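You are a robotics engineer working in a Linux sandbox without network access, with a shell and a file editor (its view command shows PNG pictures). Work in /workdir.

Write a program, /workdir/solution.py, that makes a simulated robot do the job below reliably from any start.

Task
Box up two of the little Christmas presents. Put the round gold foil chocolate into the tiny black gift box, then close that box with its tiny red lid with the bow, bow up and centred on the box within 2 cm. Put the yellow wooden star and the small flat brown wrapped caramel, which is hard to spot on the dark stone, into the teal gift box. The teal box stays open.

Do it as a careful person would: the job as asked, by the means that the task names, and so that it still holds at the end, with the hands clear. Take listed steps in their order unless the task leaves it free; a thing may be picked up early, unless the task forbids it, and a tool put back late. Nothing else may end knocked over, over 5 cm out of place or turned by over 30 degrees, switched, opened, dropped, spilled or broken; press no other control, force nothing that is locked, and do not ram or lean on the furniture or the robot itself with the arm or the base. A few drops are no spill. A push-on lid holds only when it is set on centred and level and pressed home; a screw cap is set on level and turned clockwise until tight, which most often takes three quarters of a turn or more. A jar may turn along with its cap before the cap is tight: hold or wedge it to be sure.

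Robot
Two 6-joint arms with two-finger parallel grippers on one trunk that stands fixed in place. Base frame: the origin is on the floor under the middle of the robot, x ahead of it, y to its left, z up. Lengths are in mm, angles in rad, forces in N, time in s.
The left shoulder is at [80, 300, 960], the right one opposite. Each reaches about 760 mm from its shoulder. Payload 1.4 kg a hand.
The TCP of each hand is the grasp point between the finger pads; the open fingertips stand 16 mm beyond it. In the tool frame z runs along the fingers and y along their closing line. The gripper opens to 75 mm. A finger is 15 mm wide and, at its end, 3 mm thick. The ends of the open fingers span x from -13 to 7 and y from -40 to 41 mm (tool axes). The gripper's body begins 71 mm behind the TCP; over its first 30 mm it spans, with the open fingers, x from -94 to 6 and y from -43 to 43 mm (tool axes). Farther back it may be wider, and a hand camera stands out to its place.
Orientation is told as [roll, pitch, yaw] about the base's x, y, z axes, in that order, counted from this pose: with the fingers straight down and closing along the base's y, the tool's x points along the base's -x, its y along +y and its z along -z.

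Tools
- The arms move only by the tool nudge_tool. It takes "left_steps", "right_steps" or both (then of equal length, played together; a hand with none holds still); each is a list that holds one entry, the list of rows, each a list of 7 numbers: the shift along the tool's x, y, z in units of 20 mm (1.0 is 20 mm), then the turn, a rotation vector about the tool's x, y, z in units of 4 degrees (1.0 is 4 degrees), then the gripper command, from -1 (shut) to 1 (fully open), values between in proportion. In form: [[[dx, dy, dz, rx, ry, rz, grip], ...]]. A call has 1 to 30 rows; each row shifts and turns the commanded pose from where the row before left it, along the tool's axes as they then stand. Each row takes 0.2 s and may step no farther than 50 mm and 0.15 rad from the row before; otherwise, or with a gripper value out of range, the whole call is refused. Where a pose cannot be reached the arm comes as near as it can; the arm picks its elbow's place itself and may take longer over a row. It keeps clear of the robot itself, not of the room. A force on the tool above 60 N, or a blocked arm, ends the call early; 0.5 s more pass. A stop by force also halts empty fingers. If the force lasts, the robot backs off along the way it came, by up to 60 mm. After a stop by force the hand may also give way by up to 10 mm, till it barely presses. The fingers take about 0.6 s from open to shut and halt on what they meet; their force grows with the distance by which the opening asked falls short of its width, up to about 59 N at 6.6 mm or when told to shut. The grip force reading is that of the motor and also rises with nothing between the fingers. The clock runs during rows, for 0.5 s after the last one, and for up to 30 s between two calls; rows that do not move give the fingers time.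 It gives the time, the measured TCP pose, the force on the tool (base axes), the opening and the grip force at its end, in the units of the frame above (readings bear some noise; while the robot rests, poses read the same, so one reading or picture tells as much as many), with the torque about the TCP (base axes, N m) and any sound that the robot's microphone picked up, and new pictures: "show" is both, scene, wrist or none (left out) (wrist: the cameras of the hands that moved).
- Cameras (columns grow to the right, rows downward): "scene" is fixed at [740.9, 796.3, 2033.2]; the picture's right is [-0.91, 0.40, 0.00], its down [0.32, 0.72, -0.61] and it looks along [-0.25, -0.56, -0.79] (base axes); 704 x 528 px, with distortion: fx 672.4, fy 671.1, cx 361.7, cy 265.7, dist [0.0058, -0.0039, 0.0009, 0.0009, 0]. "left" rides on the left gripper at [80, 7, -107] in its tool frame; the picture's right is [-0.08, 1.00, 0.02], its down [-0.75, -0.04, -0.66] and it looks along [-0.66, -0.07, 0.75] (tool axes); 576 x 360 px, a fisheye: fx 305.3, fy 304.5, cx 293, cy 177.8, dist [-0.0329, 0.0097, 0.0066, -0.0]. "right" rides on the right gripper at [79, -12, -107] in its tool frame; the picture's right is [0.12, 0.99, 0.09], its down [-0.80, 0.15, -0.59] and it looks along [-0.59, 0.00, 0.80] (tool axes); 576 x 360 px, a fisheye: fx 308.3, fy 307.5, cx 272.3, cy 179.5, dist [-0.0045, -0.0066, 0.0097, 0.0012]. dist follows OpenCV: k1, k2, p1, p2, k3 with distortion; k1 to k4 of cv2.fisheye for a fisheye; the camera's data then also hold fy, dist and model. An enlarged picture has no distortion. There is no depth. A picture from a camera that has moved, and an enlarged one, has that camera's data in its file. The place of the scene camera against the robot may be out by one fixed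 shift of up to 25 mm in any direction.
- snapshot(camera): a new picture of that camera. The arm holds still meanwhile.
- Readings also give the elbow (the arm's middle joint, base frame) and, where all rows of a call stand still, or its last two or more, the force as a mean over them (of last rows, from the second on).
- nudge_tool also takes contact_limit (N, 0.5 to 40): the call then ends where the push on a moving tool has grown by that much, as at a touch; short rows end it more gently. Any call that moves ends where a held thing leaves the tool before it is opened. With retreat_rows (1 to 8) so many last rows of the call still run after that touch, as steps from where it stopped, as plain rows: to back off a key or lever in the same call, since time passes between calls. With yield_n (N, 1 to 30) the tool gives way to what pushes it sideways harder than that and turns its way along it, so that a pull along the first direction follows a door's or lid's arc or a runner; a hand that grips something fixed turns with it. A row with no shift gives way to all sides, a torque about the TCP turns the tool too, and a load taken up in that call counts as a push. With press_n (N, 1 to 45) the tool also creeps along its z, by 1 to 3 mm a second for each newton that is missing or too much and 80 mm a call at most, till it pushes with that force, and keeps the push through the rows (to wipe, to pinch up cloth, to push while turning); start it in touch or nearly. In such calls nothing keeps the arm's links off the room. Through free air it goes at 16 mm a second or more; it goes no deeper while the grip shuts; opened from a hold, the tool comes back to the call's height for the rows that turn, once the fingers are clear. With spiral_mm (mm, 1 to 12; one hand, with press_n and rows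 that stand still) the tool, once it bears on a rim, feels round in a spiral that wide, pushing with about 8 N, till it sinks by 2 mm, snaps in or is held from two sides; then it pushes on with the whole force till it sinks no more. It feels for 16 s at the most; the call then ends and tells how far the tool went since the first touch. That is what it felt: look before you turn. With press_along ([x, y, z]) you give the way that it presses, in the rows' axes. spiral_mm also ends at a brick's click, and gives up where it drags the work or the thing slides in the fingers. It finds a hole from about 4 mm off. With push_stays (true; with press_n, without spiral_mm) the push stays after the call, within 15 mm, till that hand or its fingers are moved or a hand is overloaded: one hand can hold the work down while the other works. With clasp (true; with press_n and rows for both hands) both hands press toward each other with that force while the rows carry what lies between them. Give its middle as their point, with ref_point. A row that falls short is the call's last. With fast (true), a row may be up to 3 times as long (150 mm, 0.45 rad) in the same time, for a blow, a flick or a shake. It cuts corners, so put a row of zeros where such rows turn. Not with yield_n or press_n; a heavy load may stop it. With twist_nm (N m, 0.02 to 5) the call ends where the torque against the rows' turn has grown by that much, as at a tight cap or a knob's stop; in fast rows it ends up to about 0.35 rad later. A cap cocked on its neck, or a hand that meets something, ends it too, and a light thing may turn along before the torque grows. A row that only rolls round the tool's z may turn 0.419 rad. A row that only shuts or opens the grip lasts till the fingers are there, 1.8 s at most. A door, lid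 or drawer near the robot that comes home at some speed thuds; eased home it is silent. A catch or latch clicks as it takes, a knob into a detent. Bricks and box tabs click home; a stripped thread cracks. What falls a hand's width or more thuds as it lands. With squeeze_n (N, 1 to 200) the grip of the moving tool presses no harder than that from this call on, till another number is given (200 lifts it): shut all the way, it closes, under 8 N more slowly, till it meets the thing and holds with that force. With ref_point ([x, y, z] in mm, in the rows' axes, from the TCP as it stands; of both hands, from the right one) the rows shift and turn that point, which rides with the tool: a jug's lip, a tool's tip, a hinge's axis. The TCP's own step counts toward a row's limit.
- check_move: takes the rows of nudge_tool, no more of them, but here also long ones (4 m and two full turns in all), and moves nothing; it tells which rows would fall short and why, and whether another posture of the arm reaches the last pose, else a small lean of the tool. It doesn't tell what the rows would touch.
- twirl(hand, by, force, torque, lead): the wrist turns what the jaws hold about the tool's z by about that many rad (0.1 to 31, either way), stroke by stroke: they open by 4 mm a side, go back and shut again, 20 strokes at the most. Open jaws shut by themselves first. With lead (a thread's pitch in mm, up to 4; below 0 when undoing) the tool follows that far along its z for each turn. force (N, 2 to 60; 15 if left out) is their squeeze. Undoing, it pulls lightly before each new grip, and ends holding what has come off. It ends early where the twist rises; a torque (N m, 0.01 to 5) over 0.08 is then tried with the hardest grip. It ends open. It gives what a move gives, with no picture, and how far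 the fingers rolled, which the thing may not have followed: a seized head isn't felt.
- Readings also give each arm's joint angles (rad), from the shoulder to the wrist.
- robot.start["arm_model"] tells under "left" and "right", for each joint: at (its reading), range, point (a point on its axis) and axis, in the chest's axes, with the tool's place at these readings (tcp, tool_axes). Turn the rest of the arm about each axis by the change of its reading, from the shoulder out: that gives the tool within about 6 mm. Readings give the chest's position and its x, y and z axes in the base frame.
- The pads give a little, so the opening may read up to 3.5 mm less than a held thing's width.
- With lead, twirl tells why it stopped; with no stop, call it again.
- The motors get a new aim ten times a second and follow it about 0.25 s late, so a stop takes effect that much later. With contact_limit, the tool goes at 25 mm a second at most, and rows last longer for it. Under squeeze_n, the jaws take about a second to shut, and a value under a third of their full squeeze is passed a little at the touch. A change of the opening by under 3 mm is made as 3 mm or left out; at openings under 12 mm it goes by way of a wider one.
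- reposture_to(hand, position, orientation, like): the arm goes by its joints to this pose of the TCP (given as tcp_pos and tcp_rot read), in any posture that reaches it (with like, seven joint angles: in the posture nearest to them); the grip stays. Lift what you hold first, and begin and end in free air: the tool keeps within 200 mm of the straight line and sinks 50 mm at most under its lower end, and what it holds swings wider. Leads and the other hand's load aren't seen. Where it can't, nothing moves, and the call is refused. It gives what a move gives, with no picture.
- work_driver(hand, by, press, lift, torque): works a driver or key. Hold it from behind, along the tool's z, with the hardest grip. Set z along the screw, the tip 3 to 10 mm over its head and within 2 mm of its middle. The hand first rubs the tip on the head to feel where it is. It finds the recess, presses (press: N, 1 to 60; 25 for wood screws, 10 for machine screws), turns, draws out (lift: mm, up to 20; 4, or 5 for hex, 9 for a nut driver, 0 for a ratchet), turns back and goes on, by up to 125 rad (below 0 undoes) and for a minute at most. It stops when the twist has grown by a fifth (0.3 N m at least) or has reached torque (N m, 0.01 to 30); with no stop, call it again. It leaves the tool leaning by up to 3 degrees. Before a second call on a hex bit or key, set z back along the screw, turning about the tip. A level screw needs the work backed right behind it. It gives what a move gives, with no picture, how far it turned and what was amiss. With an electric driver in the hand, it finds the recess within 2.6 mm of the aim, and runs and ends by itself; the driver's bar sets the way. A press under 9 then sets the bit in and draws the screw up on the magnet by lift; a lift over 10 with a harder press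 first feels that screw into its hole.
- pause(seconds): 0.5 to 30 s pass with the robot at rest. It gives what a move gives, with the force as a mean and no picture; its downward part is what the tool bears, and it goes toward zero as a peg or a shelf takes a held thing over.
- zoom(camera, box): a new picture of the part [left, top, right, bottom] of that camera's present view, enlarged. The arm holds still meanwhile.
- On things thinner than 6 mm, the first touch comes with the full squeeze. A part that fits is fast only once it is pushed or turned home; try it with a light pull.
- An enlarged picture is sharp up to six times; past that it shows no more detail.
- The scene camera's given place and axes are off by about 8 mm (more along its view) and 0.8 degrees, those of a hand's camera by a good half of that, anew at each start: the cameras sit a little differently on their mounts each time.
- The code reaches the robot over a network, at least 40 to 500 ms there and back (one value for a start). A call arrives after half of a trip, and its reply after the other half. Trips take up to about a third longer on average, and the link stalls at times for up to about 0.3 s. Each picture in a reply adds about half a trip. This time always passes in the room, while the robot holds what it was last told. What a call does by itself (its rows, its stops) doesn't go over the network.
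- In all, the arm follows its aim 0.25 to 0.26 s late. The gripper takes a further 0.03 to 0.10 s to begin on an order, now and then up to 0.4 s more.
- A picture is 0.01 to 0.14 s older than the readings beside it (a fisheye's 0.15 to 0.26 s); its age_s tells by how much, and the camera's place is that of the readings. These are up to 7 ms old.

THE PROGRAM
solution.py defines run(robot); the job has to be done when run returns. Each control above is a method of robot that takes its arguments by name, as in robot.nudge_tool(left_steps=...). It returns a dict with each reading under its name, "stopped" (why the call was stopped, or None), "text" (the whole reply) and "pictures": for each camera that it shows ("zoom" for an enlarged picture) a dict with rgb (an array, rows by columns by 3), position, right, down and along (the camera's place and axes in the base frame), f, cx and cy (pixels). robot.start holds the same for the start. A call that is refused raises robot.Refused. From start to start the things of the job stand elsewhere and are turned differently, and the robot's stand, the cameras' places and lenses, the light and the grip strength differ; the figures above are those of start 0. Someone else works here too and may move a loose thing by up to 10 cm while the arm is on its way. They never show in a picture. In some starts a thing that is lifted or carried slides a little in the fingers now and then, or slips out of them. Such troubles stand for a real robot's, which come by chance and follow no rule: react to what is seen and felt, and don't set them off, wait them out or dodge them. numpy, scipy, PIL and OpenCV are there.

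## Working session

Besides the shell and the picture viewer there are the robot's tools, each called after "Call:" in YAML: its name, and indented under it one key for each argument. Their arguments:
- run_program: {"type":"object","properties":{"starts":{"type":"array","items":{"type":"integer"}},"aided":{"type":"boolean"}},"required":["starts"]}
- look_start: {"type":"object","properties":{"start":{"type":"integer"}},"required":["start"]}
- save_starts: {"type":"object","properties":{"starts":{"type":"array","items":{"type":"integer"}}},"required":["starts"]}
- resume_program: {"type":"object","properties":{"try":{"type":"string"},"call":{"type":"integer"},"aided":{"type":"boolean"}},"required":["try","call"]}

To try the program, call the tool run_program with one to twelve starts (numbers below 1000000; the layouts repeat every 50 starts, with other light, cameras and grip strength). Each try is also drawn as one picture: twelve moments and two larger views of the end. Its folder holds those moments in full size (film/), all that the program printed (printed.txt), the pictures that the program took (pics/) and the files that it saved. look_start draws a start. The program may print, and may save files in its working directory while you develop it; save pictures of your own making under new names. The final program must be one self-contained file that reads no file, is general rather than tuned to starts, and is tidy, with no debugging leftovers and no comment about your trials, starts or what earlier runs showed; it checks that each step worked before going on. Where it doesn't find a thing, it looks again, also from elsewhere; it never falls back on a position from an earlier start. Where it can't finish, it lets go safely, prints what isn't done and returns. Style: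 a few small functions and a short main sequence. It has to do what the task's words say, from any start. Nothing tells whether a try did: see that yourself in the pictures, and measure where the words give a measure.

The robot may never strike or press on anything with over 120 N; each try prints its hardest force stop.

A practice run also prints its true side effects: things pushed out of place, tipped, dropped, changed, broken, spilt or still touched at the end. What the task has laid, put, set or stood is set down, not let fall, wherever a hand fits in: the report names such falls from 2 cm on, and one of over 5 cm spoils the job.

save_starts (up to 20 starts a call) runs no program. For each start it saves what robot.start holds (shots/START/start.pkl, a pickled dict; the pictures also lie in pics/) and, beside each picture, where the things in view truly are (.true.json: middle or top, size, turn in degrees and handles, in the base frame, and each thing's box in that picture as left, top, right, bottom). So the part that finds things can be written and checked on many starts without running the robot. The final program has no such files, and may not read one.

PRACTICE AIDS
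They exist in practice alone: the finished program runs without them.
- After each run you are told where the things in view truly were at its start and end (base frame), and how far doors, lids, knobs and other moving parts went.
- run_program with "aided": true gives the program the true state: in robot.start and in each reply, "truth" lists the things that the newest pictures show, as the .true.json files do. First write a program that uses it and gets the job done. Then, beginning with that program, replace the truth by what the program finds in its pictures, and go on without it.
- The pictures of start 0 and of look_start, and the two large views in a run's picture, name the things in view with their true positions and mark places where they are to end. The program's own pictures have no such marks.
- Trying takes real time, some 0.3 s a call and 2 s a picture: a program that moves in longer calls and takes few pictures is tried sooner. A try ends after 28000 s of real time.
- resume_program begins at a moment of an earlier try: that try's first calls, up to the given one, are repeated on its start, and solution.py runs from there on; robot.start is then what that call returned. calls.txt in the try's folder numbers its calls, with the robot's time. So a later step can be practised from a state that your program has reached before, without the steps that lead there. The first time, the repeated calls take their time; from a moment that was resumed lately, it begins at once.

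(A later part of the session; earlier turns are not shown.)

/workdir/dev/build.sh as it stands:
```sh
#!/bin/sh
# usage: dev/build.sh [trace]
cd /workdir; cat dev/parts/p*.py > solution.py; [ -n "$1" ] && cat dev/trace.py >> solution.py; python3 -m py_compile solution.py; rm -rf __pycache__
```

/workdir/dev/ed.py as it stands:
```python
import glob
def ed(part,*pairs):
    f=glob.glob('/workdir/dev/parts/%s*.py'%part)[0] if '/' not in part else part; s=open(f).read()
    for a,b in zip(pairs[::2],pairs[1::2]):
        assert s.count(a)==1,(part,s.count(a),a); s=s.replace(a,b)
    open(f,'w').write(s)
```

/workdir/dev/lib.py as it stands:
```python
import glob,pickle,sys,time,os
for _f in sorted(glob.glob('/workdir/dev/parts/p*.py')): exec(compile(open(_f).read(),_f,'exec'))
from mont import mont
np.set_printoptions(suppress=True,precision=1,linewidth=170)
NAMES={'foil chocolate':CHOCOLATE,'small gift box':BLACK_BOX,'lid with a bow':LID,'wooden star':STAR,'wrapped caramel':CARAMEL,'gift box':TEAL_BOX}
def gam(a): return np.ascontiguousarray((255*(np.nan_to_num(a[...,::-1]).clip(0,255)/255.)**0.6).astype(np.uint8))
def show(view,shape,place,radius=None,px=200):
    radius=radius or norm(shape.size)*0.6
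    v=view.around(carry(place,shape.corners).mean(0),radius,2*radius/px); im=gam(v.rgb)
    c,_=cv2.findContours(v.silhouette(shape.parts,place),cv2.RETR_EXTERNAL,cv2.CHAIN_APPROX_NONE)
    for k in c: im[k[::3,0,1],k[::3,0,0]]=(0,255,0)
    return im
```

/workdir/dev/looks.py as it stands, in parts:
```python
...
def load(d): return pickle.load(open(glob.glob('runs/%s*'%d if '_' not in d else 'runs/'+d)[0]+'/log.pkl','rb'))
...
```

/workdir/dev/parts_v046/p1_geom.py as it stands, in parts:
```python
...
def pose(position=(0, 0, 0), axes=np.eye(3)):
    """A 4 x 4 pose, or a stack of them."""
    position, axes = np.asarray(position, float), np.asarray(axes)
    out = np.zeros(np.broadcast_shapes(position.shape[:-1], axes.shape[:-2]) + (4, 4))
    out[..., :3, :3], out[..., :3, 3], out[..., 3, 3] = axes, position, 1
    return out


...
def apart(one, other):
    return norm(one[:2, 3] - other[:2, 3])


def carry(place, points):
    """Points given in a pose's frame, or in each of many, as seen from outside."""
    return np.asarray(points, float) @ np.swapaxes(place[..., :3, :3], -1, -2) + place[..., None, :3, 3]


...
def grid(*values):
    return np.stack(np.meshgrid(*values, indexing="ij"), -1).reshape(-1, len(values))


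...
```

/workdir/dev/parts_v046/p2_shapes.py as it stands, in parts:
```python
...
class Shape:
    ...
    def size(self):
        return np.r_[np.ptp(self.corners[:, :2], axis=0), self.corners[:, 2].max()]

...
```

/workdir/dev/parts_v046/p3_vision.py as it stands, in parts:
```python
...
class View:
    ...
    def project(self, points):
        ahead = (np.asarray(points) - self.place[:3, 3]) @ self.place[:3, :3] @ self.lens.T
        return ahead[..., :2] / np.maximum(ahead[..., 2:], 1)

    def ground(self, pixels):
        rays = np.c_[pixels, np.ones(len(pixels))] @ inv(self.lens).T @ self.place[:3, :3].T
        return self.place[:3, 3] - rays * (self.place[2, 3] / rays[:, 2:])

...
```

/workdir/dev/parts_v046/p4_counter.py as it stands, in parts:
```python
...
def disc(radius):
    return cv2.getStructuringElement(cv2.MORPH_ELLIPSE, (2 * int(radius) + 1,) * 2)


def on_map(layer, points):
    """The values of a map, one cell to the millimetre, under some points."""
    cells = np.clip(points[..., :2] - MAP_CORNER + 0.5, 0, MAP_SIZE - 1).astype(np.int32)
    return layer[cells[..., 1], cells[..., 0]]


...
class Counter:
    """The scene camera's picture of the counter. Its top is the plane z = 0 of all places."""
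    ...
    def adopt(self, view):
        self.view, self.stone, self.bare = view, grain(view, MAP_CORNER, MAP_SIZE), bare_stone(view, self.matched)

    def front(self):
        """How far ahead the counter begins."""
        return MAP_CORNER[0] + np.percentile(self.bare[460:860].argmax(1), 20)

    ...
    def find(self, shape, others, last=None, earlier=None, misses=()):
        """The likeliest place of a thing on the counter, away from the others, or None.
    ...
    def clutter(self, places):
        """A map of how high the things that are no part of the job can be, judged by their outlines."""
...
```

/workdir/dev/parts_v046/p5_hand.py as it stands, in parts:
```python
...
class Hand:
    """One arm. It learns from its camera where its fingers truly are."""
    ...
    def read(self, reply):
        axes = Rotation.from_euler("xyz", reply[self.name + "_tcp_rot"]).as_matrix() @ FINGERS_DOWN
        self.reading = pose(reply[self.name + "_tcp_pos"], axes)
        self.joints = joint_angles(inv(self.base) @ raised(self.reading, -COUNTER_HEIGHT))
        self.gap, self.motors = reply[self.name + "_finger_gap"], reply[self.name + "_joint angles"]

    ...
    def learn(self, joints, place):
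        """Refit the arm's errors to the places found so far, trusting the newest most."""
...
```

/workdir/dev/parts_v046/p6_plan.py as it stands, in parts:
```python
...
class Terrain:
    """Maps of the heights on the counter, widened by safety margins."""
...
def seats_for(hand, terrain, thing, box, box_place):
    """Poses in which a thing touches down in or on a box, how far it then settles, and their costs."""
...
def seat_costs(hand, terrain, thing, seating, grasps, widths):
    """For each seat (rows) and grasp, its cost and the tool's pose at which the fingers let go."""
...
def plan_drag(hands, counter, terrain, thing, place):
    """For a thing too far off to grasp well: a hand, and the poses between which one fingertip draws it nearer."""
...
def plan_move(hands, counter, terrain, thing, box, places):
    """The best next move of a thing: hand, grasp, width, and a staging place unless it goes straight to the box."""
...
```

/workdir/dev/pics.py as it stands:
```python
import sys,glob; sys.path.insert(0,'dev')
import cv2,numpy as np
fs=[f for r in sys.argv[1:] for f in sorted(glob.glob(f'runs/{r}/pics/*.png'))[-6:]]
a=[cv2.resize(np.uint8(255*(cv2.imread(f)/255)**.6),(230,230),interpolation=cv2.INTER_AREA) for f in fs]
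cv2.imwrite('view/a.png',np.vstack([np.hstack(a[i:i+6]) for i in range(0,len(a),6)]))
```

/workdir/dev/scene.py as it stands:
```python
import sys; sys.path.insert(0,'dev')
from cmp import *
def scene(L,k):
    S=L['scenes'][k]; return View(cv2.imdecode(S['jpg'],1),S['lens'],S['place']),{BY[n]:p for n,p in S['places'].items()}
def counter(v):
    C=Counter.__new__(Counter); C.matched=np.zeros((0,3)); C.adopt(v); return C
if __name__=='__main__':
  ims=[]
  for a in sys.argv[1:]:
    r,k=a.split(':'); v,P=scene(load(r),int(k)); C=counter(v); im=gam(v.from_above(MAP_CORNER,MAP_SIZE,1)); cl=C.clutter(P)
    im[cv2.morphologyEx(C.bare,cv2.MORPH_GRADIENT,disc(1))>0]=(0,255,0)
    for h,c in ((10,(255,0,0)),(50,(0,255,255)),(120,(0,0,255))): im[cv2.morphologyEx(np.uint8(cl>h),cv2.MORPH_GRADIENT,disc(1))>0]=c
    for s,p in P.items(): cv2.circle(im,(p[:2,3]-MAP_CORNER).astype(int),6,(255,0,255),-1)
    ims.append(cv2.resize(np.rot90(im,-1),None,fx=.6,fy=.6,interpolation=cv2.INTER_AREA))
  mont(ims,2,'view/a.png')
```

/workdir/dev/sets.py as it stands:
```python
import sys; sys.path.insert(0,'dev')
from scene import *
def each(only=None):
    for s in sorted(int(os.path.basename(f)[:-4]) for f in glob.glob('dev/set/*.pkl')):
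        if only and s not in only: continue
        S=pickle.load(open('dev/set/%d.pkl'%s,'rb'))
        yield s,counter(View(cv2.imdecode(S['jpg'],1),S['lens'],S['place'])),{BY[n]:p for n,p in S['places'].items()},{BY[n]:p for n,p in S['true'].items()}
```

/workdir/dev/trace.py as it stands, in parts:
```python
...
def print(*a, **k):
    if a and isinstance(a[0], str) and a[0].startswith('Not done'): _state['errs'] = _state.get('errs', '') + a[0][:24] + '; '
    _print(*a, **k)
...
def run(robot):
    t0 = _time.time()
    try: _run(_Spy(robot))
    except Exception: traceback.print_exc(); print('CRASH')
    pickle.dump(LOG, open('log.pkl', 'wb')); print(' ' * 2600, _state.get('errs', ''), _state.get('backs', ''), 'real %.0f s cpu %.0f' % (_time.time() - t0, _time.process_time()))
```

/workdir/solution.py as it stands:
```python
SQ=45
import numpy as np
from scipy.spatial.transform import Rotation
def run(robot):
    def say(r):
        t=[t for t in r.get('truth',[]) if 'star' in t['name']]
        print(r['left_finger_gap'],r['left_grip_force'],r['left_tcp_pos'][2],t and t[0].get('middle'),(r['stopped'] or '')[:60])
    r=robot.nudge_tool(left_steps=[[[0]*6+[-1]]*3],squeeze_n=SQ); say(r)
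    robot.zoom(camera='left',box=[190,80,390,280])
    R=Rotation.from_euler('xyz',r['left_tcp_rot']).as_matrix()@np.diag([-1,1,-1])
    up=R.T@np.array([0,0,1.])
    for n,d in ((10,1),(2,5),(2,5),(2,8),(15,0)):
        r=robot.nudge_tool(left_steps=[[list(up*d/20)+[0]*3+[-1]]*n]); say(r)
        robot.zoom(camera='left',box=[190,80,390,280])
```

Call:
resume_program:
  try: "046_start130"
  call: 184

```text
start 130: the program ran to its end; ended at 276 s after 12 calls; force stops 0; side effects: none; picture: runs/049_start130/film.png
truly, at the start (base frame, mm): foil chocolate middle [705.0, -12.0, 914.0], turned -68.0 degrees; small gift box middle [642.0, -321.0, 918.0], turned -41.0 degrees; lid with a bow middle [525.0, -286.0, 915.0], turned -116.0 degrees; wooden star middle [546.0, 302.0, 913.0], turned 16.0 degrees; gift box middle [719.0, 89.0, 936.0], turned -28.0 degrees; wrapped caramel middle [564.0, 142.0, 914.0], turned -82.0 degrees; front packing tape middle [777.0, -356.0, 990.0], turned -90.0 degrees; mug middle [807.0, 292.0, 954.0], turned -131.0 degrees
truly, at the end (base frame, mm): foil chocolate middle [706.0, -321.0, 918.0], turned -78.0 degrees; small gift box middle [705.0, -318.0, 918.0], turned -42.0 degrees; lid with a bow middle [703.0, -316.0, 939.0], turned 138.0 degrees; wooden star middle [528.0, 318.0, 913.0], turned -10.0 degrees; gift box middle [719.0, 89.0, 936.0], turned -28.0 degrees; wrapped caramel middle [564.0, 142.0, 914.0], turned -82.0 degrees; mug middle [807.0, 292.0, 954.0], turned -131.0 degrees; plastic cup middle [822.0, 477.0, 799.0], turned -146.0 degrees; teaspoon middle [936.0, 42.0, 909.0], turned 162.0 degrees; top kitchen chest drawer middle [790.0, -58.0, 773.0], slid to 0.0 (shut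 0.0, open 585.0)
truly, parts that move: top kitchen chest drawer slides from 0 (shut) to 585 (open) mm: 0 at the start, 0 to 0 on the way, 0 at the end; second kitchen chest drawer slides from 0 (shut) to 585 (open) mm: 0 at the start, 0 to 0 on the way, 0 at the end
44.2 41.8 923.9 [] 
44.2 42.4 925.1 [] 
5.9 0.0 937.1 [] stopped in row 2 (left hand): the held thing left the tool; 
0.0 14.8 937.0 [] stopped in row 1 (left hand): the held thing left the tool; 
0.0 14.7 952.9 [] 
0.0 14.7 952.9 []
```

Call:
resume_program:
  try: "034_start85"
  call: 168

```text
start 85: the program ran to its end; ended at 327 s after 12 calls; force stops 0; side effects: none; picture: runs/050_start85/film.png
truly, at the start (base frame, mm): foil chocolate middle [498.0, -12.0, 914.0], turned -22.0 degrees; small gift box middle [522.0, -204.0, 919.0], turned 48.0 degrees; lid with a bow middle [683.0, -327.0, 915.0], turned 169.0 degrees; wooden star middle [538.0, 307.0, 913.0], turned -115.0 degrees; gift box middle [708.0, 144.0, 936.0], turned -150.0 degrees; wrapped caramel middle [609.0, 39.0, 915.0], turned 81.0 degrees; front packing tape middle [751.0, -309.0, 990.0], turned -88.0 degrees; box lid middle [602.0, -639.0, 926.0], turned -122.0 degrees; mug middle [804.0, 281.0, 954.0], turned -142.0 degrees; marker pen middle [803.0, -109.0, 914.0], turned -98.0 degrees
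truly, at the end (base frame, mm): foil chocolate middle [521.0, -203.0, 918.0], turned -98.0 degrees; small gift box middle [522.0, -204.0, 919.0], turned 48.0 degrees; lid with a bow middle [524.0, -202.0, 940.0], turned -132.0 degrees; wooden star middle [535.0, 292.0, 913.0], turned -90.0 degrees; gift box middle [708.0, 144.0, 936.0], turned -150.0 degrees; wrapped caramel middle [609.0, 39.0, 915.0], turned 81.0 degrees; mug middle [804.0, 281.0, 954.0], turned -142.0 degrees; teaspoon middle [877.0, 120.0, 911.0], turned -151.0 degrees; ribbon middle [910.0, 259.0, 907.0]; plastic cup middle [780.0, 545.0, 798.0], turned -142.0 degrees; top kitchen chest drawer middle [754.0, -11.0, 773.0], slid to 0.0 (shut 0.0, open 585.0); fruit coaster middle [934.0, 139.0, 907.0], turned -132.0 degrees; wrapped chocolate sticks middle [980.0, 191.0, 921.0], turned -88.0 degrees
truly, parts that move: top kitchen chest drawer slides from 0 (shut) to 585 (open) mm: 0 at the start, 0 to 0 on the way, 0 at the end; second kitchen chest drawer slides from 0 (shut) to 585 (open) mm: 0 at the start, 0 to 0 on the way, 0 at the end
43.5 45.0 923.2 [] 
43.5 44.0 930.4 [] 
43.2 42.2 940.5 [] 
43.2 42.3 951.0 [] 
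0.0 30.8 967.4 [] stopped in row 2 (left hand): the held thing left the tool; 
0.0 30.6 967.3 []
```

```bash
cd /workdir; python3 dev/pics.py 048_start109 049_start130 050_start85
```

```text
(no output)
```

View /workdir/view/a.png

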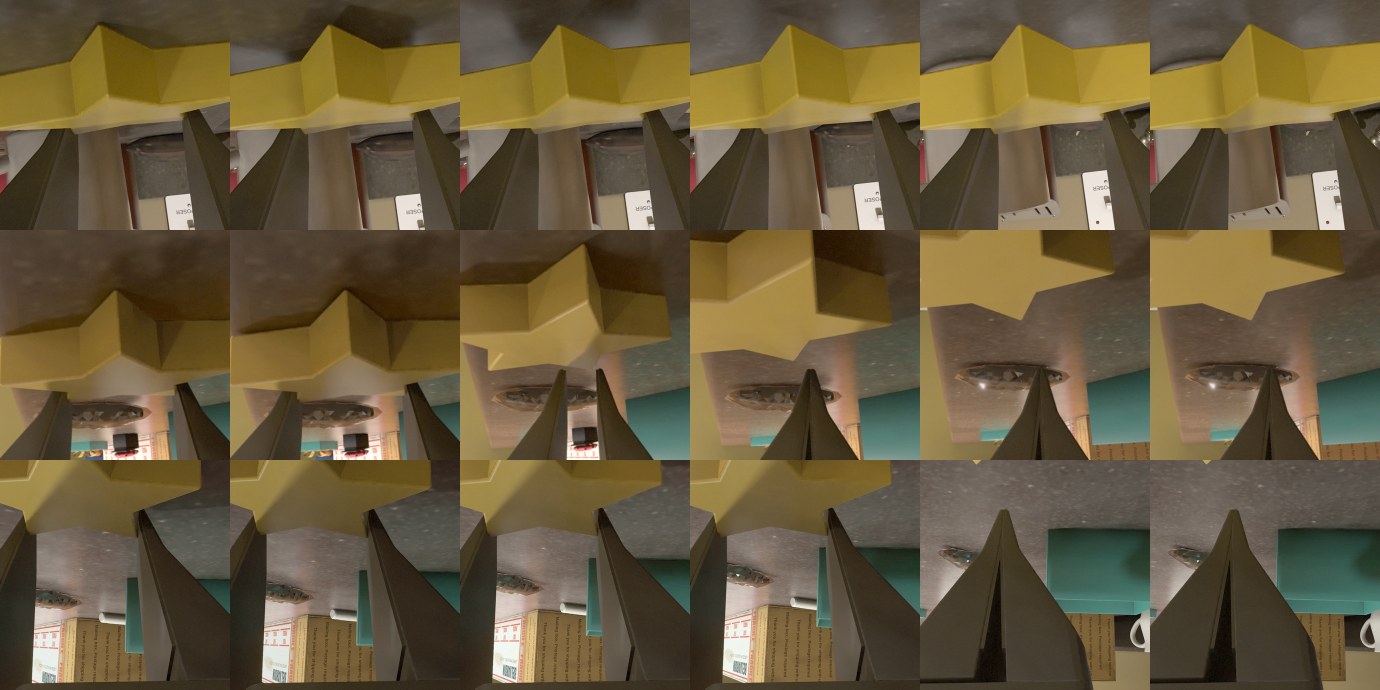

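```bash
cd /workdir; cat > dev/stars.py <<'EOF'
import pickle,numpy as np,glob,itertools,re,sys
rows=[]
for p in sorted(sum([glob.glob('runs/'+a+'_*') for a in sys.argv[1:]],[])):
    try: L=pickle.load(open(p+'/log.pkl','rb'))
    except Exception: continue
    T=open(p+'/printed.txt').read()
    picks=[(int(a),float(g)) for a,g in re.findall(r'#(\d+) pick \. \w+ star .*?grip 0.0 -> gap ([\d.]+)',T,re.S)]
    for k,g in itertools.groupby(L['looks'],lambda l:l['load']):
        g=list(g)
        if k=='star':
            pk=[x for x in picks if x[0]<g[0]['n']][-1]; h=g[0]['hold']; gr=np.linalg.inv(h)
            pad=(gr@[-1,0,9,1])[:3]; flip='F' if gr[:2,0]@pad[:2]<0 else 'n'
            a=np.round((np.arctan2(-pad[1],-pad[0]))/(.4*np.pi))*.4*np.pi
            tips=np.array([[38*np.cos(a+s*.8*np.pi),38*np.sin(a+s*.8*np.pi),16,1] for s in (1,-1)])@h.T
            lean=np.degrees(np.arccos(-gr[2,2]))
            rows.append((flip,tips[:,0].max(),'%s %s lean%2.0f r%.0f z%.0f top corner x %5.1f %5.1f z %4.1f %4.1f gap %.1f %s'%(p[6:8]+':'+p[14:].ljust(3),flip,lean,np.hypot(*pad[:2]),pad[2],*tips[:,0],*tips[:,2],pk[1],'LOST' if g[-1]['gap']<30 else '')))
for r in sorted(rows):
    if r[0]=='F' or float(r[2].split()[-1-('LOST' in r[2])])>43.95 or 'LOST' in r[2]: print(r[2])
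EOF
python3 dev/stars.py 034 035 036 046
```

```text
35:102 F lean52 r30 z13 top corner x  -4.1  -3.9 z  6.9  7.6 gap 43.7 
34:81  F lean54 r32 z13 top corner x  -3.2  -2.9 z  6.0  6.4 gap 43.7 
34:30  F lean35 r25 z19 top corner x  -6.3  -2.9 z 12.1 17.5 gap 45.1 
36:121 F lean35 r31 z13 top corner x  -2.8  -2.7 z  5.9  6.1 gap 43.8 LOST
36:121 F lean35 r31 z12 top corner x  -2.6  -2.7 z  5.6  5.6 gap 43.8 
35:102 F lean35 r31 z13 top corner x  -2.5  -2.5 z  5.8  5.9 gap 43.7 
35:107 F lean28 r31 z12 top corner x  -2.4  -2.4 z  5.7  5.6 gap 43.8 
36:120 F lean28 r31 z12 top corner x  -2.7  -2.3 z  5.5  5.2 gap 43.4 
34:89  F lean50 r31 z14 top corner x  -2.5  -2.2 z  7.6  7.3 gap 43.7 
35:116 F lean35 r32 z12 top corner x  -2.0  -2.0 z  4.6  4.5 gap 43.8 
46:126 F lean28 r32 z11 top corner x  -2.4  -1.9 z  4.4  4.1 gap 43.7 
46:101 F lean47 r32 z13 top corner x  -1.8  -1.8 z  6.0  5.9 gap 43.7 
34:72  F lean35 r32 z13 top corner x  -1.7  -1.8 z  5.6  5.6 gap 43.9 
46:113 F lean35 r33 z12 top corner x  -1.7  -1.8 z  4.6  4.6 gap 43.8 
35:112 F lean35 r32 z13 top corner x  -1.7  -1.6 z  6.6  6.1 gap 43.8 
36:131 F lean28 r32 z13 top corner x  -1.6  -1.6 z  5.9  5.7 gap 43.6 
36:121 F lean35 r32 z13 top corner x  -1.5  -1.7 z  5.8  6.0 gap 43.8 
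35:110 F lean28 r31 z14 top corner x  -1.2  -2.4 z  8.3  5.2 gap 44.6 
46:121 F lean35 r32 z14 top corner x  -1.5  -1.1 z  6.1  6.3 gap 43.8 
36:101 F lean46 r33 z14 top corner x  -1.1  -1.1 z  6.1  6.2 gap 43.7 
46:130 F lean41 r31 z14 top corner x  -3.3  -1.1 z  6.6  9.0 gap 44.5 
35:104 F lean28 r31 z14 top corner x  -2.5  -1.0 z  5.3  7.9 gap 44.5 
46:118 F lean35 r32 z14 top corner x  -0.9  -2.3 z  8.2  5.4 gap 44.5 
34:76  F lean41 r31 z15 top corner x  -2.7  -0.8 z  6.6  9.0 gap 44.1 
34:61  F lean28 r32 z13 top corner x  -0.6  -1.8 z  7.5  4.4 gap 44.7 
34:78  F lean35 r32 z13 top corner x  -2.5  -0.6 z  4.8  7.1 gap 44.1 
35:100 F lean28 r33 z12 top corner x  -1.2  -0.5 z  5.0  4.9 gap 43.7 
36:105 F lean35 r32 z14 top corner x  -2.5  -0.4 z  5.7  8.2 gap 44.4 
36:115 F lean28 r32 z13 top corner x  -1.6  -0.4 z  4.2  6.7 gap 44.2 
36:123 F lean28 r33 z13 top corner x  -0.6  -0.4 z  4.8  5.0 gap 43.7 
46:109 F lean28 r32 z14 top corner x  -1.6  -0.3 z  5.2  7.9 gap 44.4 
46:109 F lean46 r32 z14 top corner x  -2.6  -0.3 z  6.1  8.3 gap 44.2 LOST
46:111 F lean28 r32 z13 top corner x  -0.2  -2.0 z  7.5  4.4 gap 44.3 
35:117 F lean21 r32 z14 top corner x  -1.6  -0.1 z  5.1  8.3 gap 44.2 
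36:114 F lean28 r32 z13 top corner x   0.1  -1.7 z  6.9  4.3 gap 44.6 LOST
34:85  F lean35 r33 z13 top corner x   0.2  -1.7 z  6.9  4.6 gap 44.2 
36:114 F lean28 r33 z14 top corner x   0.2  -1.2 z  7.4  4.6 gap 44.6 LOST
34:59  F lean42 r33 z15 top corner x  -1.5   0.4 z  5.6  7.8 gap 44.4 
34:63  F lean36 r33 z14 top corner x  -0.8   0.5 z  4.8  7.2 gap 44.2 
36:119 F lean35 r33 z14 top corner x  -1.6   0.6 z  5.2  7.5 gap 44.4 
35:106 F lean36 r34 z13 top corner x   0.8  -0.5 z  6.2  3.7 gap 44.3 
46:130 F lean42 r34 z14 top corner x  -0.7   0.9 z  3.9  6.4 gap 44.0 LOST
34:85  F lean36 r34 z13 top corner x   1.0  -0.2 z  5.9  3.2 gap 43.9 LOST
36:133 F lean29 r34 z13 top corner x  -0.3   1.3 z  3.6  6.3 gap 44.3 
34:122 F lean35 r34 z14 top corner x  -0.2   1.5 z  4.0  6.7 gap 44.4 
36:118 n lean50 r28 z12 top corner x  -2.2  -2.7 z  4.1  4.3 gap 43.8 LOST
46:118 n lean35 r29 z12 top corner x  -1.8  -1.8 z  4.8  4.5 gap 43.8 LOST
35:118 n lean54 r28 z14 top corner x   0.0  -2.4 z  6.2  4.2 gap 44.2 
46:118 n lean52 r28 z14 top corner x   0.2  -2.3 z  5.9  4.2 gap 44.2 
34:74  n lean21 r29 z13 top corner x   0.3  -1.1 z  7.0  4.1 gap 44.1 
36:119 n lean55 r27 z16 top corner x   3.5  -1.1 z  7.4  3.6 gap 44.4 
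```

```bash
cd /workdir; cat > dev/plan4.py <<'EOF'
import sys,glob; sys.path.insert(0,'dev')
from scene import *
from multiprocessing import Pool
def hands_of(L):
    H=[]
    for name in ('left','right'):
        h=Hand.__new__(Hand); h.name=name; h.side=1 if name=='left' else -1; h.base=pose((60,300*h.side,50)); h.errors=np.zeros(9); h.fixes=[]
        for l in [l for l in L['looks'][16:] if l['hand']==name][::3]: h.learn(l['joints'],l['place'])
        H.append(h)
    return H
def one(r):
    L=load(r); v,P=scene(L,0); C=counter(v); H=hands_of(L)
    for k in range(len(L['scenes'])):
        P=scene(L,k)[1]
        if LID in P and P[LID][2,3]>10: break
    v,P=scene(L,k); C=counter(v); cl=C.clutter(P); s=r
    for slant,back in ((0.07,32),(0.015,31)):
        STAR.slant=slant; STAR.grips=[(-b*np.cos(y),-b*np.sin(y),y+f,44) for y in np.arange(5)*.4*np.pi for f,b in ((0,28),(np.pi,back))]
        Q=dict(P); T=lambda thing=None,box=None: Terrain(cl,{a:p for a,p in Q.items() if a is not thing},box); s+=' ||'
        try:
          for i in range(5):
            d=plan_drag(H,C,T(STAR),STAR,Q[STAR])
            if d: Q[STAR]=d[2]@inv(d[1])@Q[STAR]; s+=' drag'; continue
            h,g,w,st=plan_move(H,C,T,STAR,TEAL_BOX,Q)
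            s+=' %s%d/%.3f'%(h.name[0],np.degrees(np.arccos(-g[2,2]))+.5,abs(g[2,1]))
            if st is None:
                t=T(STAR,TEAL_BOX); c,tools=seat_costs(h,t,STAR,seats_for(h,t,STAR,TEAL_BOX,Q[TEAL_BOX]),g[None],np.array([w]))
                s+=' cost %.0f fall %.0f'%(c.min(),carry(tools[c.argmin(),0]@inv(g),[[0,0,8]])[0,2]-12); break
            Q[STAR]=st
        except Setback as e: s+=' NONE'
    return s.replace('/0.000','')
if __name__=='__main__':
    for s in Pool(2).map(one,[p[5:] for a in sys.argv[1:] for p in sorted(glob.glob(f'runs/{a}_*'))]): print(s[9:])
EOF
time python3 dev/plan4.py 034 035 046
```

```text
multiprocessing.pool.RemoteTraceback: 
"""
Traceback (most recent call last):
  File "/workdir/dev/plan4.py", line 24, in one
    h,g,w,st=plan_move(H,C,T,STAR,TEAL_BOX,Q)
             ~~~~~~~~~^^^^^^^^^^^^^^^^^^^^^^^
  File "/workdir/dev/parts/p6_plan.py", line 138, in plan_move
    seat = [seat_costs(hand, at_box, thing, seats_for(hand, at_box, thing, box, places[box]), grasps, widths)[0]
                                                                                ~~~~~~^^^^^
KeyError: Shape(name='teal box', parts=[array([[-50.2, -50.2,   0. ],
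       [-50.2, -50.2,  62. ],
       [-50.2,  50.2,   0. ],
       [-50.2,  50.2,  62. ],
       [ 50.2, -50.2,   0. ],
       [ 50.2, -50.2,  62. ],
       [ 50.2,  50.2,   0. ],
       [ 50.2,  50.2,  62. ]])], tint=(-4, 3, 1), period=1.5707963267948966, glossy=False, sure=0.35, walls=[array([[-50.2, -50.2,   0. ],
       [-50.2, -50.2,   2. ],
       [-50.2,  50.2,   0. ],
       [-50.2,  50.2,   2. ],
       [ 50.2, -50.2,   0. ],
       [ 50.2, -50.2,   2. ],
       [ 50.2,  50.2,   0. ],
       [ 50.2,  50.2,   2. ]]), array([[ 46.2, -50.2,   0. ],
       [ 46.2, -50.2,  62. ],
       [ 46.2,  50.2,   0. ],
       [ 46.2,  50.2,  62. ],
       [ 50.2, -50.2,   0. ],
       [ 50.2, -50.2,  62. ],
       [ 50.2,  50.2,   0. ],
       [ 50.2,  50.2,  62. ]]), array([[-46.2,  50.3,   0. ],
       [-46.2,  50.3,  62. ],
       [-46.3, -50.2,   0. ],
       [-46.3, -50.2,  62. ],
       [-50.2,  50.3,   0. ],
       [-50.2,  50.3,  62. ],
       [-50.3, -50.2,   0. ],
       [-50.3, -50.2,  62. ]]), array([[-50.2,  46.2,   0. ],
       [-50.2,  46.2,  62. ],
       [-50.2,  50.2,   0. ],
       [-50.2,  50.2,  62. ],
       [ 50.2,  46.2,   0. ],
       [ 50.2,  46.2,  62. ],
       [ 50.2,  50.2,   0. ],
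       [ 50.2,  50.2,  62. ]]), array([[ 50.2, -46.3,   0. ],
       [ 50.2, -46.3,  62. ],
       [ 50.2, -50.3,   0. ],
       [ 50.2, -50.3,  62. ],
       [-50.3, -46.2,   0. ],
       [-50.3, -46.2,  62. ],
       [-50.3, -50.2,   0. ],
       [-50.3, -50.2,  62. ]])], patch=None, grips=(), slant=0.0, waist=8.0, squeeze=14.0, give=0.0, slack=5.0)
"""

The above exception was the direct cause of the following exception:

Traceback (most recent call last):
  File "/workdir/dev/plan4.py", line 33, in <module>
    for s in Pool(2).map(one,[p[5:] for a in sys.argv[1:] for p in sorted(glob.glob(f'runs/{a}_*'))]): print(s[9:])
             ~~~~~~~~~~~^^^^^^^^^^^^^^^^^^^^^^^^^^^^^^^^^^^^^^^^^^^^^^^^^^^^^^^^^^^^^^^^^^^^^^^^^^^^^
KeyError: Shape(name='teal box', parts=[array([[-50.2, -50.2,   0. ],
       [-50.2, -50.2,  62. ],
       [-50.2,  50.2,   0. ],
       [-50.2,  50.2,  62. ],
       [ 50.2, -50.2,   0. ],
       [ 50.2, -50.2,  62. ],
       [ 50.2,  50.2,   0. ],
       [ 50.2,  50.2,  62. ]])], tint=(-4, 3, 1), period=1.5707963267948966, glossy=False, sure=0.35, walls=[array([[-50.2, -50.2,   0. ],
       [-50.2, -50.2,   2. ],
       [-50.2,  50.2,   0. ],
       [-50.2,  50.2,   2. ],
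       [ 50.2, -50.2,   0. ],
       [ 50.2, -50.2,   2. ],
       [ 50.2,  50.2,   0. ],
       [ 50.2,  50.2,   2. ]]), array([[ 46.2, -50.2,   0. ],
       [ 46.2, -50.2,  62. ],
       [ 46.2,  50.2,   0. ],
       [ 46.2,  50.2,  62. ],
       [ 50.2, -50.2,   0. ],
       [ 50.2, -50.2,  62. ],
       [ 50.2,  50.2,   0. ],
       [ 50.2,  50.2,  62. ]]), array([[-46.2,  50.3,   0. ],
       [-46.2,  50.3,  62. ],
       [-46.3, -50.2,   0. ],
       [-46.3, -50.2,  62. ],
       [-50.2,  50.3,   0. ],
       [-50.2,  50.3,  62. ],
       [-50.3, -50.2,   0. ],
       [-50.3, -50.2,  62. ]]), array([[-50.2,  46.2,   0. ],
       [-50.2,  46.2,  62. ],
       [-50.2,  50.2,   0. ],
       [-50.2,  50.2,  62. ],
       [ 50.2,  46.2,   0. ],
       [ 50.2,  46.2,  62. ],
       [ 50.2,  50.2,   0. ],
       [ 50.2,  50.2,  62. ]]), array([[ 50.2, -46.3,   0. ],
       [ 50.2, -46.3,  62. ],
       [ 50.2, -50.3,   0. ],
       [ 50.2, -50.3,  62. ],
       [-50.3, -46.2,   0. ],
       [-50.3, -46.2,  62. ],
       [-50.3, -50.2,   0. ],
       [-50.3, -50.2,  62. ]])], patch=None, grips=(), slant=0.0, waist=8.0, squeeze=14.0, give=0.0, slack=5.0)

real	6m35.849s
user	12m7.709s
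sys	0m43.027s
```

```bash
cd /workdir; grep "  stock" runs/03[456]_*/printed.txt runs/046_*/printed.txt | grep -v "teal box" | cut -c1-150; sed -i "s/except Setback as e: s+=' NONE'/except (Setback,KeyError) as e: s+=' NONE'+type(e).__name__/; s/Pool(2).map/Pool(2).imap/" dev/plan4.py; time python3 dev/plan4.py 034 035 046
```

```text
runs/035_start102/printed.txt:  stock star[633.2 310.6 0.0 y32 t0] lid[538.5 -176.7 0.0 y127 t0] black box[451.3 -284.6 0.0 y71 t0] chocolate[445.3 -1
runs/035_start102/printed.txt:  stock star[633.4 310.6 0.0 y32 t0] lid[538.5 -176.7 0.0 y127 t0] black box[451.3 -284.8 0.0 y72 t0] chocolate*[450.2 -
runs/035_start102/printed.txt:  stock star[633.3 310.6 0.0 y32 t0] lid*[451.4 -286.9 27.0 y74 t0] black box[451.1 -285.4 0.0 y72 t0] chocolate*[450.2 
122 || l41 l35/0.070 cost 23 fall 24 || l41 l35 cost 25 fall 27
30 || l36/0.140 cost 15 fall 21 || l20 cost 20 fall 22
59 || l46/0.070 cost 8 fall 18 || l41 cost 6 fall 18
61 || l28/0.070 cost 3 fall 14 || l20 cost 5 fall 12
63 || l35/0.070 cost 7 fall 15 || l35 cost 10 fall 19
72 || l41 l35 cost 25 fall 26 || l41 l35 cost 25 fall 26
74 || l20/0.070 cost 3 fall 8 || l28 cost 5 fall 11
76 || r54 l41/0.070 cost 8 fall 18 || r54 l28 l28 cost 6 fall 15
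78 || r41 l41 cost 7 fall 16 || r41 l41 cost 7 fall 16
81 || r46 l28 cost 14 fall 19 || r46 l28 cost 14 fall 19
85 || l35/0.070 cost 8 fall 17 || l28 cost 11 fall 19
89 || r54 l35 cost 5 fall 14 || r54 l35 cost 5 fall 14
100 || r28 l28 cost 5 fall 13 || r28 l28 cost 5 fall 12
102 || NONEKeyError || NONEKeyError
103 || l10 cost 1 fall 7 || l10 cost 1 fall 7
104 || l28/0.070 cost 3 fall 15 || l28 cost 5 fall 12
106 || r20 l35/0.070 cost 3 fall 14 || r20 l35 cost 4 fall 16
107 || l28/0.070 cost 5 fall 14 || l41 cost 3 fall 15
108 || r20 l28 cost 2 fall 9 || r20 l28 cost 2 fall 9
110 || l28/0.070 cost 5 fall 13 || l28 cost 5 fall 14
112 || l35 cost 3 fall 13 || l35 cost 3 fall 14
116 || r20 l35 cost 5 fall 14 || r20 l35 cost 7 fall 16
117 || l20/0.070 cost 3 fall 14 || l35 cost 3 fall 15
118 || r35 l54 l35/0.070 cost 7 fall 16 || r35 l54 l35 cost 8 fall 18
101 || l35 cost 15 fall 25 || l35 cost 15 fall 25
109 || l46/0.070 cost 6 fall 16 || l41 cost 6 fall 18
111 || l28/0.070 cost 2 fall 11 || l20 cost 5 fall 11
113 || l35 cost 7 fall 16 || l35 cost 8 fall 16
118 || r35 l54 l35/0.070 cost 7 fall 16 || r35 l54 l35 cost 8 fall 18
121 || r35 cost 5 fall 14 || r35 cost 5 fall 14
124 || l10 cost 1 fall 7 || l10 cost 1 fall 7
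125 || l20 cost 2 fall 7 || l20 cost 2 fall 7
126 || r54 l41 cost 9 fall 18 || r54 l41 l28 cost 6 fall 15
130 || l41/0.070 cost 18 fall 23 || l20 cost 21 fall 23
real	6m34.410s
user	11m57.062s
sys	0m42.628s
```

```bash
cd /workdir; python3 - <<'EOF'
import sys; sys.path.insert(0,'dev')
from ed import ed
ed('p2',"slant=0.07, waist=9, squeeze=22","slant=0.015, waist=9, squeeze=32","(np.pi, 32)","(np.pi, 31)")
EOF
grep -n "teal\|look_around" runs/035_start102/printed.txt | cut -c1-150 | head -14;  python3 dev/scene.py 035_start102:0 035_start102:4
```

```text
8:    search teal box (([525.6 204.9 0.0 y54 t0] 0.289) ([561.8 -567.7 0.0 y1 t0] 0.247))
41:    search teal box (([525.5 204.8 0.0 y55 t0] 0.278) ([561.9 -568.0 0.0 y1 t0] 0.247))
79:    search teal box (([525.6 205.0 0.0 y55 t0] 0.289) ([561.6 -568.5 0.0 y1 t0] 0.249))
85:#151 look_around . teal box
87:    search teal box (([514.0 190.4 0.0 y55 t0] 0.509) ([532.2 215.8 0.0 y58 t0] 0.214))
88:    plan_move (left right) . . star teal box . -> (left [19.7 -14.3 18.0 y144 t52] 44 [470.0 10.0 0.0 y-6 t0])
107:    search teal box (([515.9 192.4 0.0 y54 t0] 0.598) ([561.6 -568.8 0.0 y1 t0] 0.244))
112:  stock teal box[515.8 192.4 0.0 y54 t0] star[471.1 11.2 0.0 y63 t0] lid*[451.8 -286.5 27.0 y78 t0] black box[451.0 -285.7 0.0 y72 t0] chocolate*[
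113:    plan_move (left right) . . star teal box . -> (left [-8.0 -24.7 19.8 y72 t35] 44 None)
124:#212 seat . left teal box
125:    best_seat . left teal box -> [0.8 -1.8 24.6 y30 t14]
127:    confirm teal box 0.853 wrist 0.11
128:    best_seat . left teal box -> [0.8 -1.8 24.6 y30 t14]
131:    confirm teal box 0.846 wrist 0.09
```

View /workdir/view/a.png

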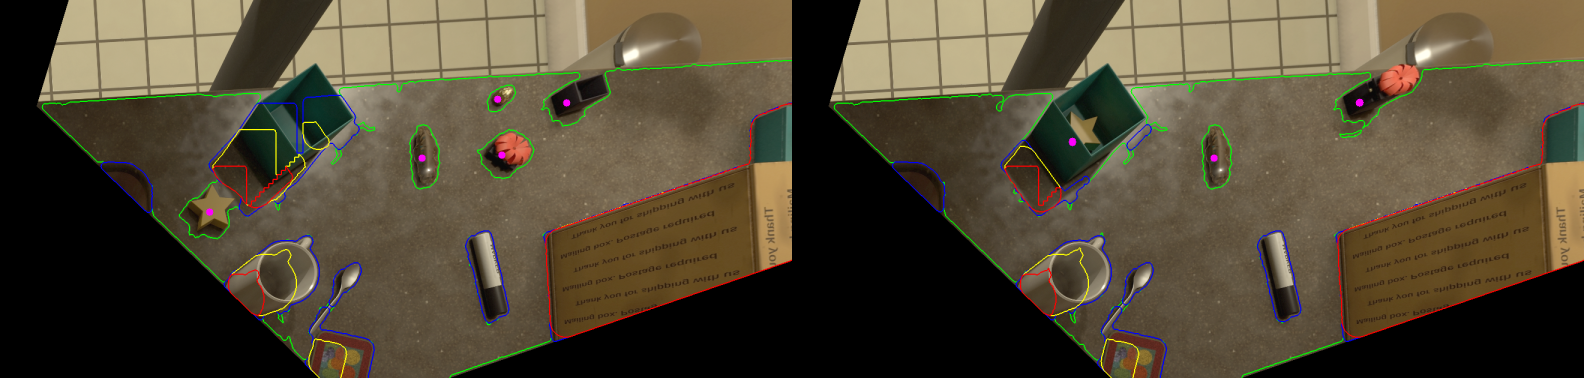

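```bash
cd /workdir; cat > /tmp/t.py <<'EOF'
import sys,glob; sys.path.insert(0,'dev')
from scene import *
out={}
for p in sorted(glob.glob('runs/03[456]_*')+glob.glob('runs/046_*')):
    L=load(p[5:]); v,P=scene(L,0); C=counter(v)
    if '035_start102' in p: P[TEAL_BOX]=scene(L,3)[1][TEAL_BOX]
    for shape,pl in P.items():
        rim = disc(shape.radius + 22) - np.pad(disc(shape.radius + 14), 8)
        around = cv2.filter2D(np.float32(C.bare), -1, rim / rim.sum(), borderType=cv2.BORDER_CONSTANT)
        seen=v.ground(v.project([[*pl[:2,3],shape.size[2]/2]]))
        out.setdefault(shape.name,[]).append((round(float(on_map(around,seen)[0]),2),p[14:]))
for k,x in out.items(): print(k,sorted(x)[:6])
EOF
python3 /tmp/t.py; cat dev/find3.py; ls dev/set | wc -l
```

```text
teal box [(0.25, '102'), (0.27, '124'), (0.33, '121'), (0.33, '121'), (0.37, '133'), (0.38, '118')]
star [(0.0, '124'), (0.62, '113'), (0.63, '110'), (0.65, '125'), (0.67, '130'), (0.68, '103')]
lid [(-0.0, '121'), (0.46, '130'), (0.49, '30'), (0.5, '136'), (0.7, '116'), (0.78, '113')]
black box [(0.35, '122'), (0.41, '102'), (0.42, '89'), (0.55, '109'), (0.59, '115'), (0.62, '133')]
chocolate [(0.67, '121'), (0.69, '121'), (0.69, '130'), (0.74, '122'), (0.74, '76'), (0.78, '115')]
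caramel [(0.29, '121'), (0.3, '121'), (0.56, '126'), (0.59, '109'), (0.64, '76'), (0.67, '111')]
import sys; sys.path.insert(0,'dev')
from sets import *
import lib, builtins
G=Counter.find.__globals__
rec={}
def mx(*a,**k):
    if 'key' in k: rec['l']=sorted([(k['key'](f),f) for f in a[0]],key=lambda x:-x[0])
    return builtins.max(*a,**k)
G['max']=mx
for s,C,P,T in each():
    if s%2!=int(sys.argv[1]): continue
    others={}; o='%2d'%s
    for shape in (TEAL_BOX, STAR, LID, BLACK_BOX, CHOCOLATE, CARAMEL):
        t=P[shape] if shape is TEAL_BOX else T[shape]
        t0=time.time(); rec['l']=[]; p=C.find(shape,others)
        good=[m for m,f in rec['l'] if apart(f[0],t)<12]; bad=[m for m,f in rec['l'] if apart(f[0],t)>=12]
        m=builtins.max(good,default=0)-builtins.max(bad,default=0)
        if shape is CARAMEL or m<0.25: o+=' | %s d%.0f margin %.2f (%.1fs)'%(shape.name,-1 if p is None else apart(p,t),m,time.time()-t0)
        others[shape]=P[shape]
    print(o,flush=True)
45
```

```bash
cd /workdir; python3 - <<'EOF'
import sys; sys.path.insert(0,'dev')
from ed import ed
ed('p4',"on_map(around, seen) > 0.35","on_map(around, seen) > 0.2")
EOF
cat > dev/find4.py <<'EOF'
import sys,glob,builtins; sys.path.insert(0,'dev')
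from scene import *
from multiprocessing import Pool
G=Counter.find.__globals__
rec={}
def mx(*a,**k):
    if 'key' in k: rec['l']=sorted([(k['key'](f),f) for f in a[0]],key=lambda x:-x[0])
    return builtins.max(*a,**k)
G['max']=mx
def one(r):
    L=load(r); v,P=scene(L,0); C=counter(v)
    for k in range(len(L['scenes'])):
        for s,p in L['scenes'][k]['places'].items(): P.setdefault(BY[s],p)
    C.matched=grid(range(int(C.front())+40,560,15),range(100,300,15),[0]) if r[9:] in ('121','124') else C.matched; C.adopt(v)
    others={}; o=r
    for shape in (TEAL_BOX, STAR, LID, BLACK_BOX, CHOCOLATE, CARAMEL):
        t=P[shape]; rec['l']=[]; p=C.find(shape,others)
        good=[m for m,f in rec['l'] if apart(f[0],t)<12]; bad=[m for m,f in rec['l'] if apart(f[0],t)>=25]
        m=builtins.max(good,default=0)-builtins.max(bad,default=0)
        if m<0.25 or apart(p,t)>5: o+=' | %s d%.0f margin %.2f'%(shape.name,-1 if p is None else apart(p,t),m)
        others[shape]=P[shape]
    return o
if __name__=='__main__':
    for s in Pool(2).imap(one,[p[5:] for a in sys.argv[1:] for p in sorted(glob.glob(f'runs/{a}_*'))]):
        if '|' in s: print(s)
EOF
time python3 dev/find4.py 034 035 036 046 2>&1 | tail -30 | cut -c1-200
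```

```text
034_start122 | black box d0 margin 0.21
035_start108 | lid d-1 margin 0.00
036_start121 | caramel d4 margin 0.16
046_start109 | black box d0 margin 0.25 | caramel d0 margin 0.24
046_start121 | caramel d0 margin 0.22
046_start125 | caramel d0 margin 0.23
046_start130 | caramel d0 margin 0.22
real	1m50.704s
user	3m34.938s
sys	0m1.878s
```

```bash
cd /workdir; grep -n "search lid\|look_around" runs/035_start108/printed.txt | cut -c1-150 | head -5;  python3 dev/scene.py 035_start108:0 046_start124:0
```

```text
10:    search lid (([487.1 344.8 0.0 y9 t0] 0.215) ([777.0 98.2 0.0 y86 t0] 0.198))
41:    search lid (([758.4 132.2 0.0 y174 t0] 0.265) ([488.6 345.3 0.0 y177 t0] 0.204))
46:#96 look_around . lid
48:    search lid (([467.9 340.1 0.0 y45 t0] 0.583) ([818.0 133.7 0.0 y69 t0] 0.237))
55:    search lid (([464.8 329.8 0.0 y83 t0] 0.162))
```

View /workdir/view/a.png

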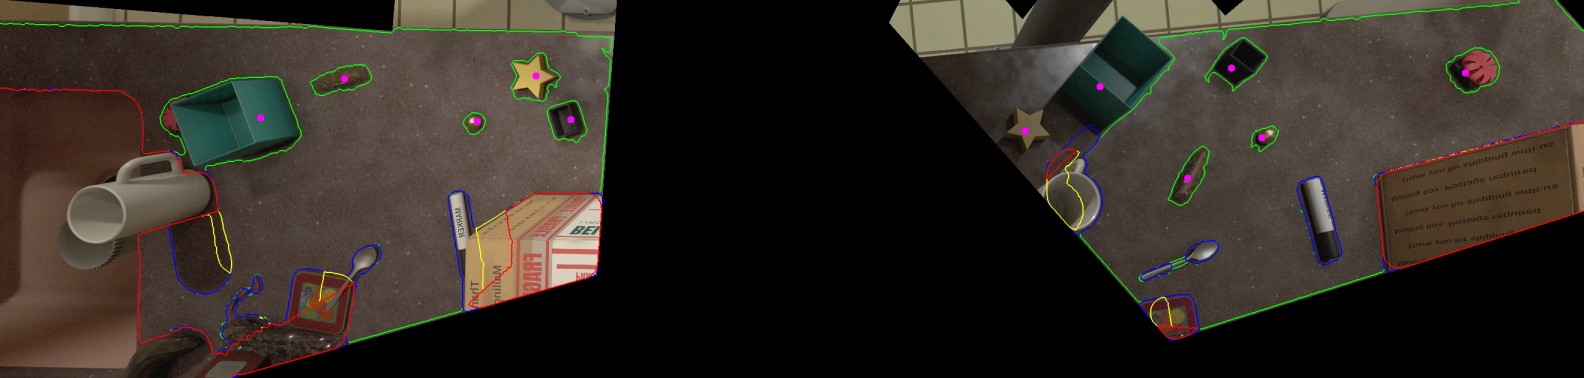

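```bash
cd /workdir; sed -i "s/print(' ' \* 2600,/print(' ' * 2560,/" dev/trace.py; dev/build.sh t
```

```text
(no output)
```

Call:
run_program:
  starts: [127,129,132,134,137,138,114,85,172,164,180,158]

```text
start 127: the program ran to its end; ended at 369 s after 257 calls; force stops 0; side effects: none; picture: runs/051_start127/film.png
truly, at the start (base frame, mm): foil chocolate middle [580.0, -50.0, 912.0], turned 132.0 degrees; small gift box middle [594.0, -413.0, 916.0], turned 90.0 degrees; lid with a bow middle [634.0, -305.0, 913.0], turned 65.0 degrees; wooden star middle [534.0, 343.0, 911.0], turned -29.0 degrees; gift box middle [653.0, 120.0, 934.0], turned 2.0 degrees; wrapped caramel middle [556.0, 133.0, 912.0], turned -11.0 degrees; mug middle [767.0, 275.0, 952.0], turned -127.0 degrees; front packing tape middle [763.0, -374.0, 988.0], turned -91.0 degrees; marker pen middle [824.0, -177.0, 912.0], turned -101.0 degrees
truly, at the end (base frame, mm): foil chocolate middle [594.0, -412.0, 916.0], turned 105.0 degrees; small gift box middle [594.0, -414.0, 916.0], turned 90.0 degrees; lid with a bow middle [593.0, -415.0, 940.0], turned 92.0 degrees; wooden star middle [658.0, 120.0, 915.0], turned -73.0 degrees; gift box middle [653.0, 120.0, 934.0], turned 2.0 degrees; wrapped caramel middle [661.0, 115.0, 932.0], turned -114.0 degrees
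truly, parts that move: top kitchen chest drawer slides from 0 (shut) to 585 (open) mm: 0 at the start, 0 to 0 on the way, 0 at the end; second kitchen chest drawer slides from 0 (shut) to 585 (open) mm: 0 at the start, 0 to 0 on the way, 0 at the end
                                                                                                                                                                                                                                                                                                                                                                                                                                                                                                                                                                                                                                                                                                                                                                                                                                                                                                                                                                                                                                                                                                                                                                                                                                                                                                                                                                                                                                                                                                                                                                                                                                                                                                                                                                                                                                                                                                                                                                                                                                                                                                                                                                                                                                    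                                                                                                                                                                                                                                                                                                      #196 the caramel has left the fingers;  real 573 s cpu 74

start 129: the program ran to its end; ended at 317 s after 230 calls; force stops 0; side effects: none; picture: runs/051_start129/film.png
truly, at the start (base frame, mm): foil chocolate middle [517.0, -257.0, 917.0], turned 144.0 degrees; small gift box middle [548.0, -327.0, 922.0], turned -76.0 degrees; lid with a bow middle [446.0, -492.0, 918.0], turned -153.0 degrees; wooden star middle [521.0, 224.0, 916.0], turned -145.0 degrees; gift box middle [548.0, 85.0, 939.0], turned 1.0 degrees; wrapped caramel middle [401.0, -89.0, 918.0], turned 21.0 degrees; front packing tape middle [642.0, -396.0, 993.0], turned -92.0 degrees; marker pen middle [706.0, -200.0, 917.0], turned -102.0 degrees; top kitchen chest drawer middle [663.0, -99.0, 776.0], slid to 0.0 (shut 0.0, open 585.0); mug middle [737.0, 216.0, 957.0], turned -133.0 degrees
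truly, at the end (base frame, mm): foil chocolate middle [549.0, -328.0, 921.0], turned 150.0 degrees; small gift box middle [548.0, -327.0, 922.0], turned -76.0 degrees; lid with a bow middle [548.0, -327.0, 945.0], turned -78.0 degrees; wooden star middle [584.0, 27.0, 920.0], turned 154.0 degrees; gift box middle [588.0, 38.0, 939.0], turned 1.0 degrees; wrapped caramel middle [587.0, 42.0, 938.0], turned 71.0 degrees
truly, parts that move: top kitchen chest drawer slides from 0 (shut) to 585 (open) mm: 0 at the start, 0 to 0 on the way, 0 at the end; second kitchen chest drawer slides from 0 (shut) to 585 (open) mm: 0 at the start, 0 to 0 on the way, 0 at the end
                                                                                                                                                                                                                                                                                                                                                                                                                                                                                                                                                                                                                                                                                                                                                                                                                                                                                                                                                                                                                                                                                                                                                                                                                                                                                                                                                                                                                                                                                                                                                                                                                                                                                                                                                                                          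                                                                                                                                                                                                                                                                                                                                                                                                                                                                                                                                                                                                                                                                                                                                                                                       real 577 s cpu 113

start 132: the program ran to its end; ended at 390 s after 272 calls; force stops 0; side effects: none; picture: runs/051_start132/film.png
truly, at the start (base frame, mm): foil chocolate middle [592.0, -282.0, 911.0], turned 142.0 degrees; small gift box middle [529.0, -304.0, 916.0], turned -27.0 degrees; lid with a bow middle [466.0, -254.0, 912.0], turned -137.0 degrees; wooden star middle [574.0, 267.0, 910.0], turned -137.0 degrees; gift box middle [489.0, 115.0, 933.0], turned -103.0 degrees; wrapped caramel middle [480.0, -38.0, 912.0], turned -59.0 degrees; mug middle [773.0, 186.0, 952.0], turned -98.0 degrees; front packing tape middle [675.0, -393.0, 987.0], turned -93.0 degrees; marker pen middle [745.0, -199.0, 911.0], turned -103.0 degrees
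truly, at the end (base frame, mm): foil chocolate middle [457.0, -374.0, 915.0], turned 117.0 degrees; small gift box middle [457.0, -372.0, 916.0], turned -26.0 degrees; lid with a bow middle [457.0, -372.0, 939.0], turned 154.0 degrees; wooden star middle [490.0, 111.0, 914.0], turned -173.0 degrees; gift box middle [489.0, 115.0, 933.0], turned -103.0 degrees; wrapped caramel middle [488.0, 115.0, 932.0], turned -130.0 degrees
truly, parts that move: top kitchen chest drawer slides from 0 (shut) to 585 (open) mm: 0 at the start, 0 to 0 on the way, 0 at the end; second kitchen chest drawer slides from 0 (shut) to 585 (open) mm: 0 at the start, 0 to 0 on the way, 0 at the end
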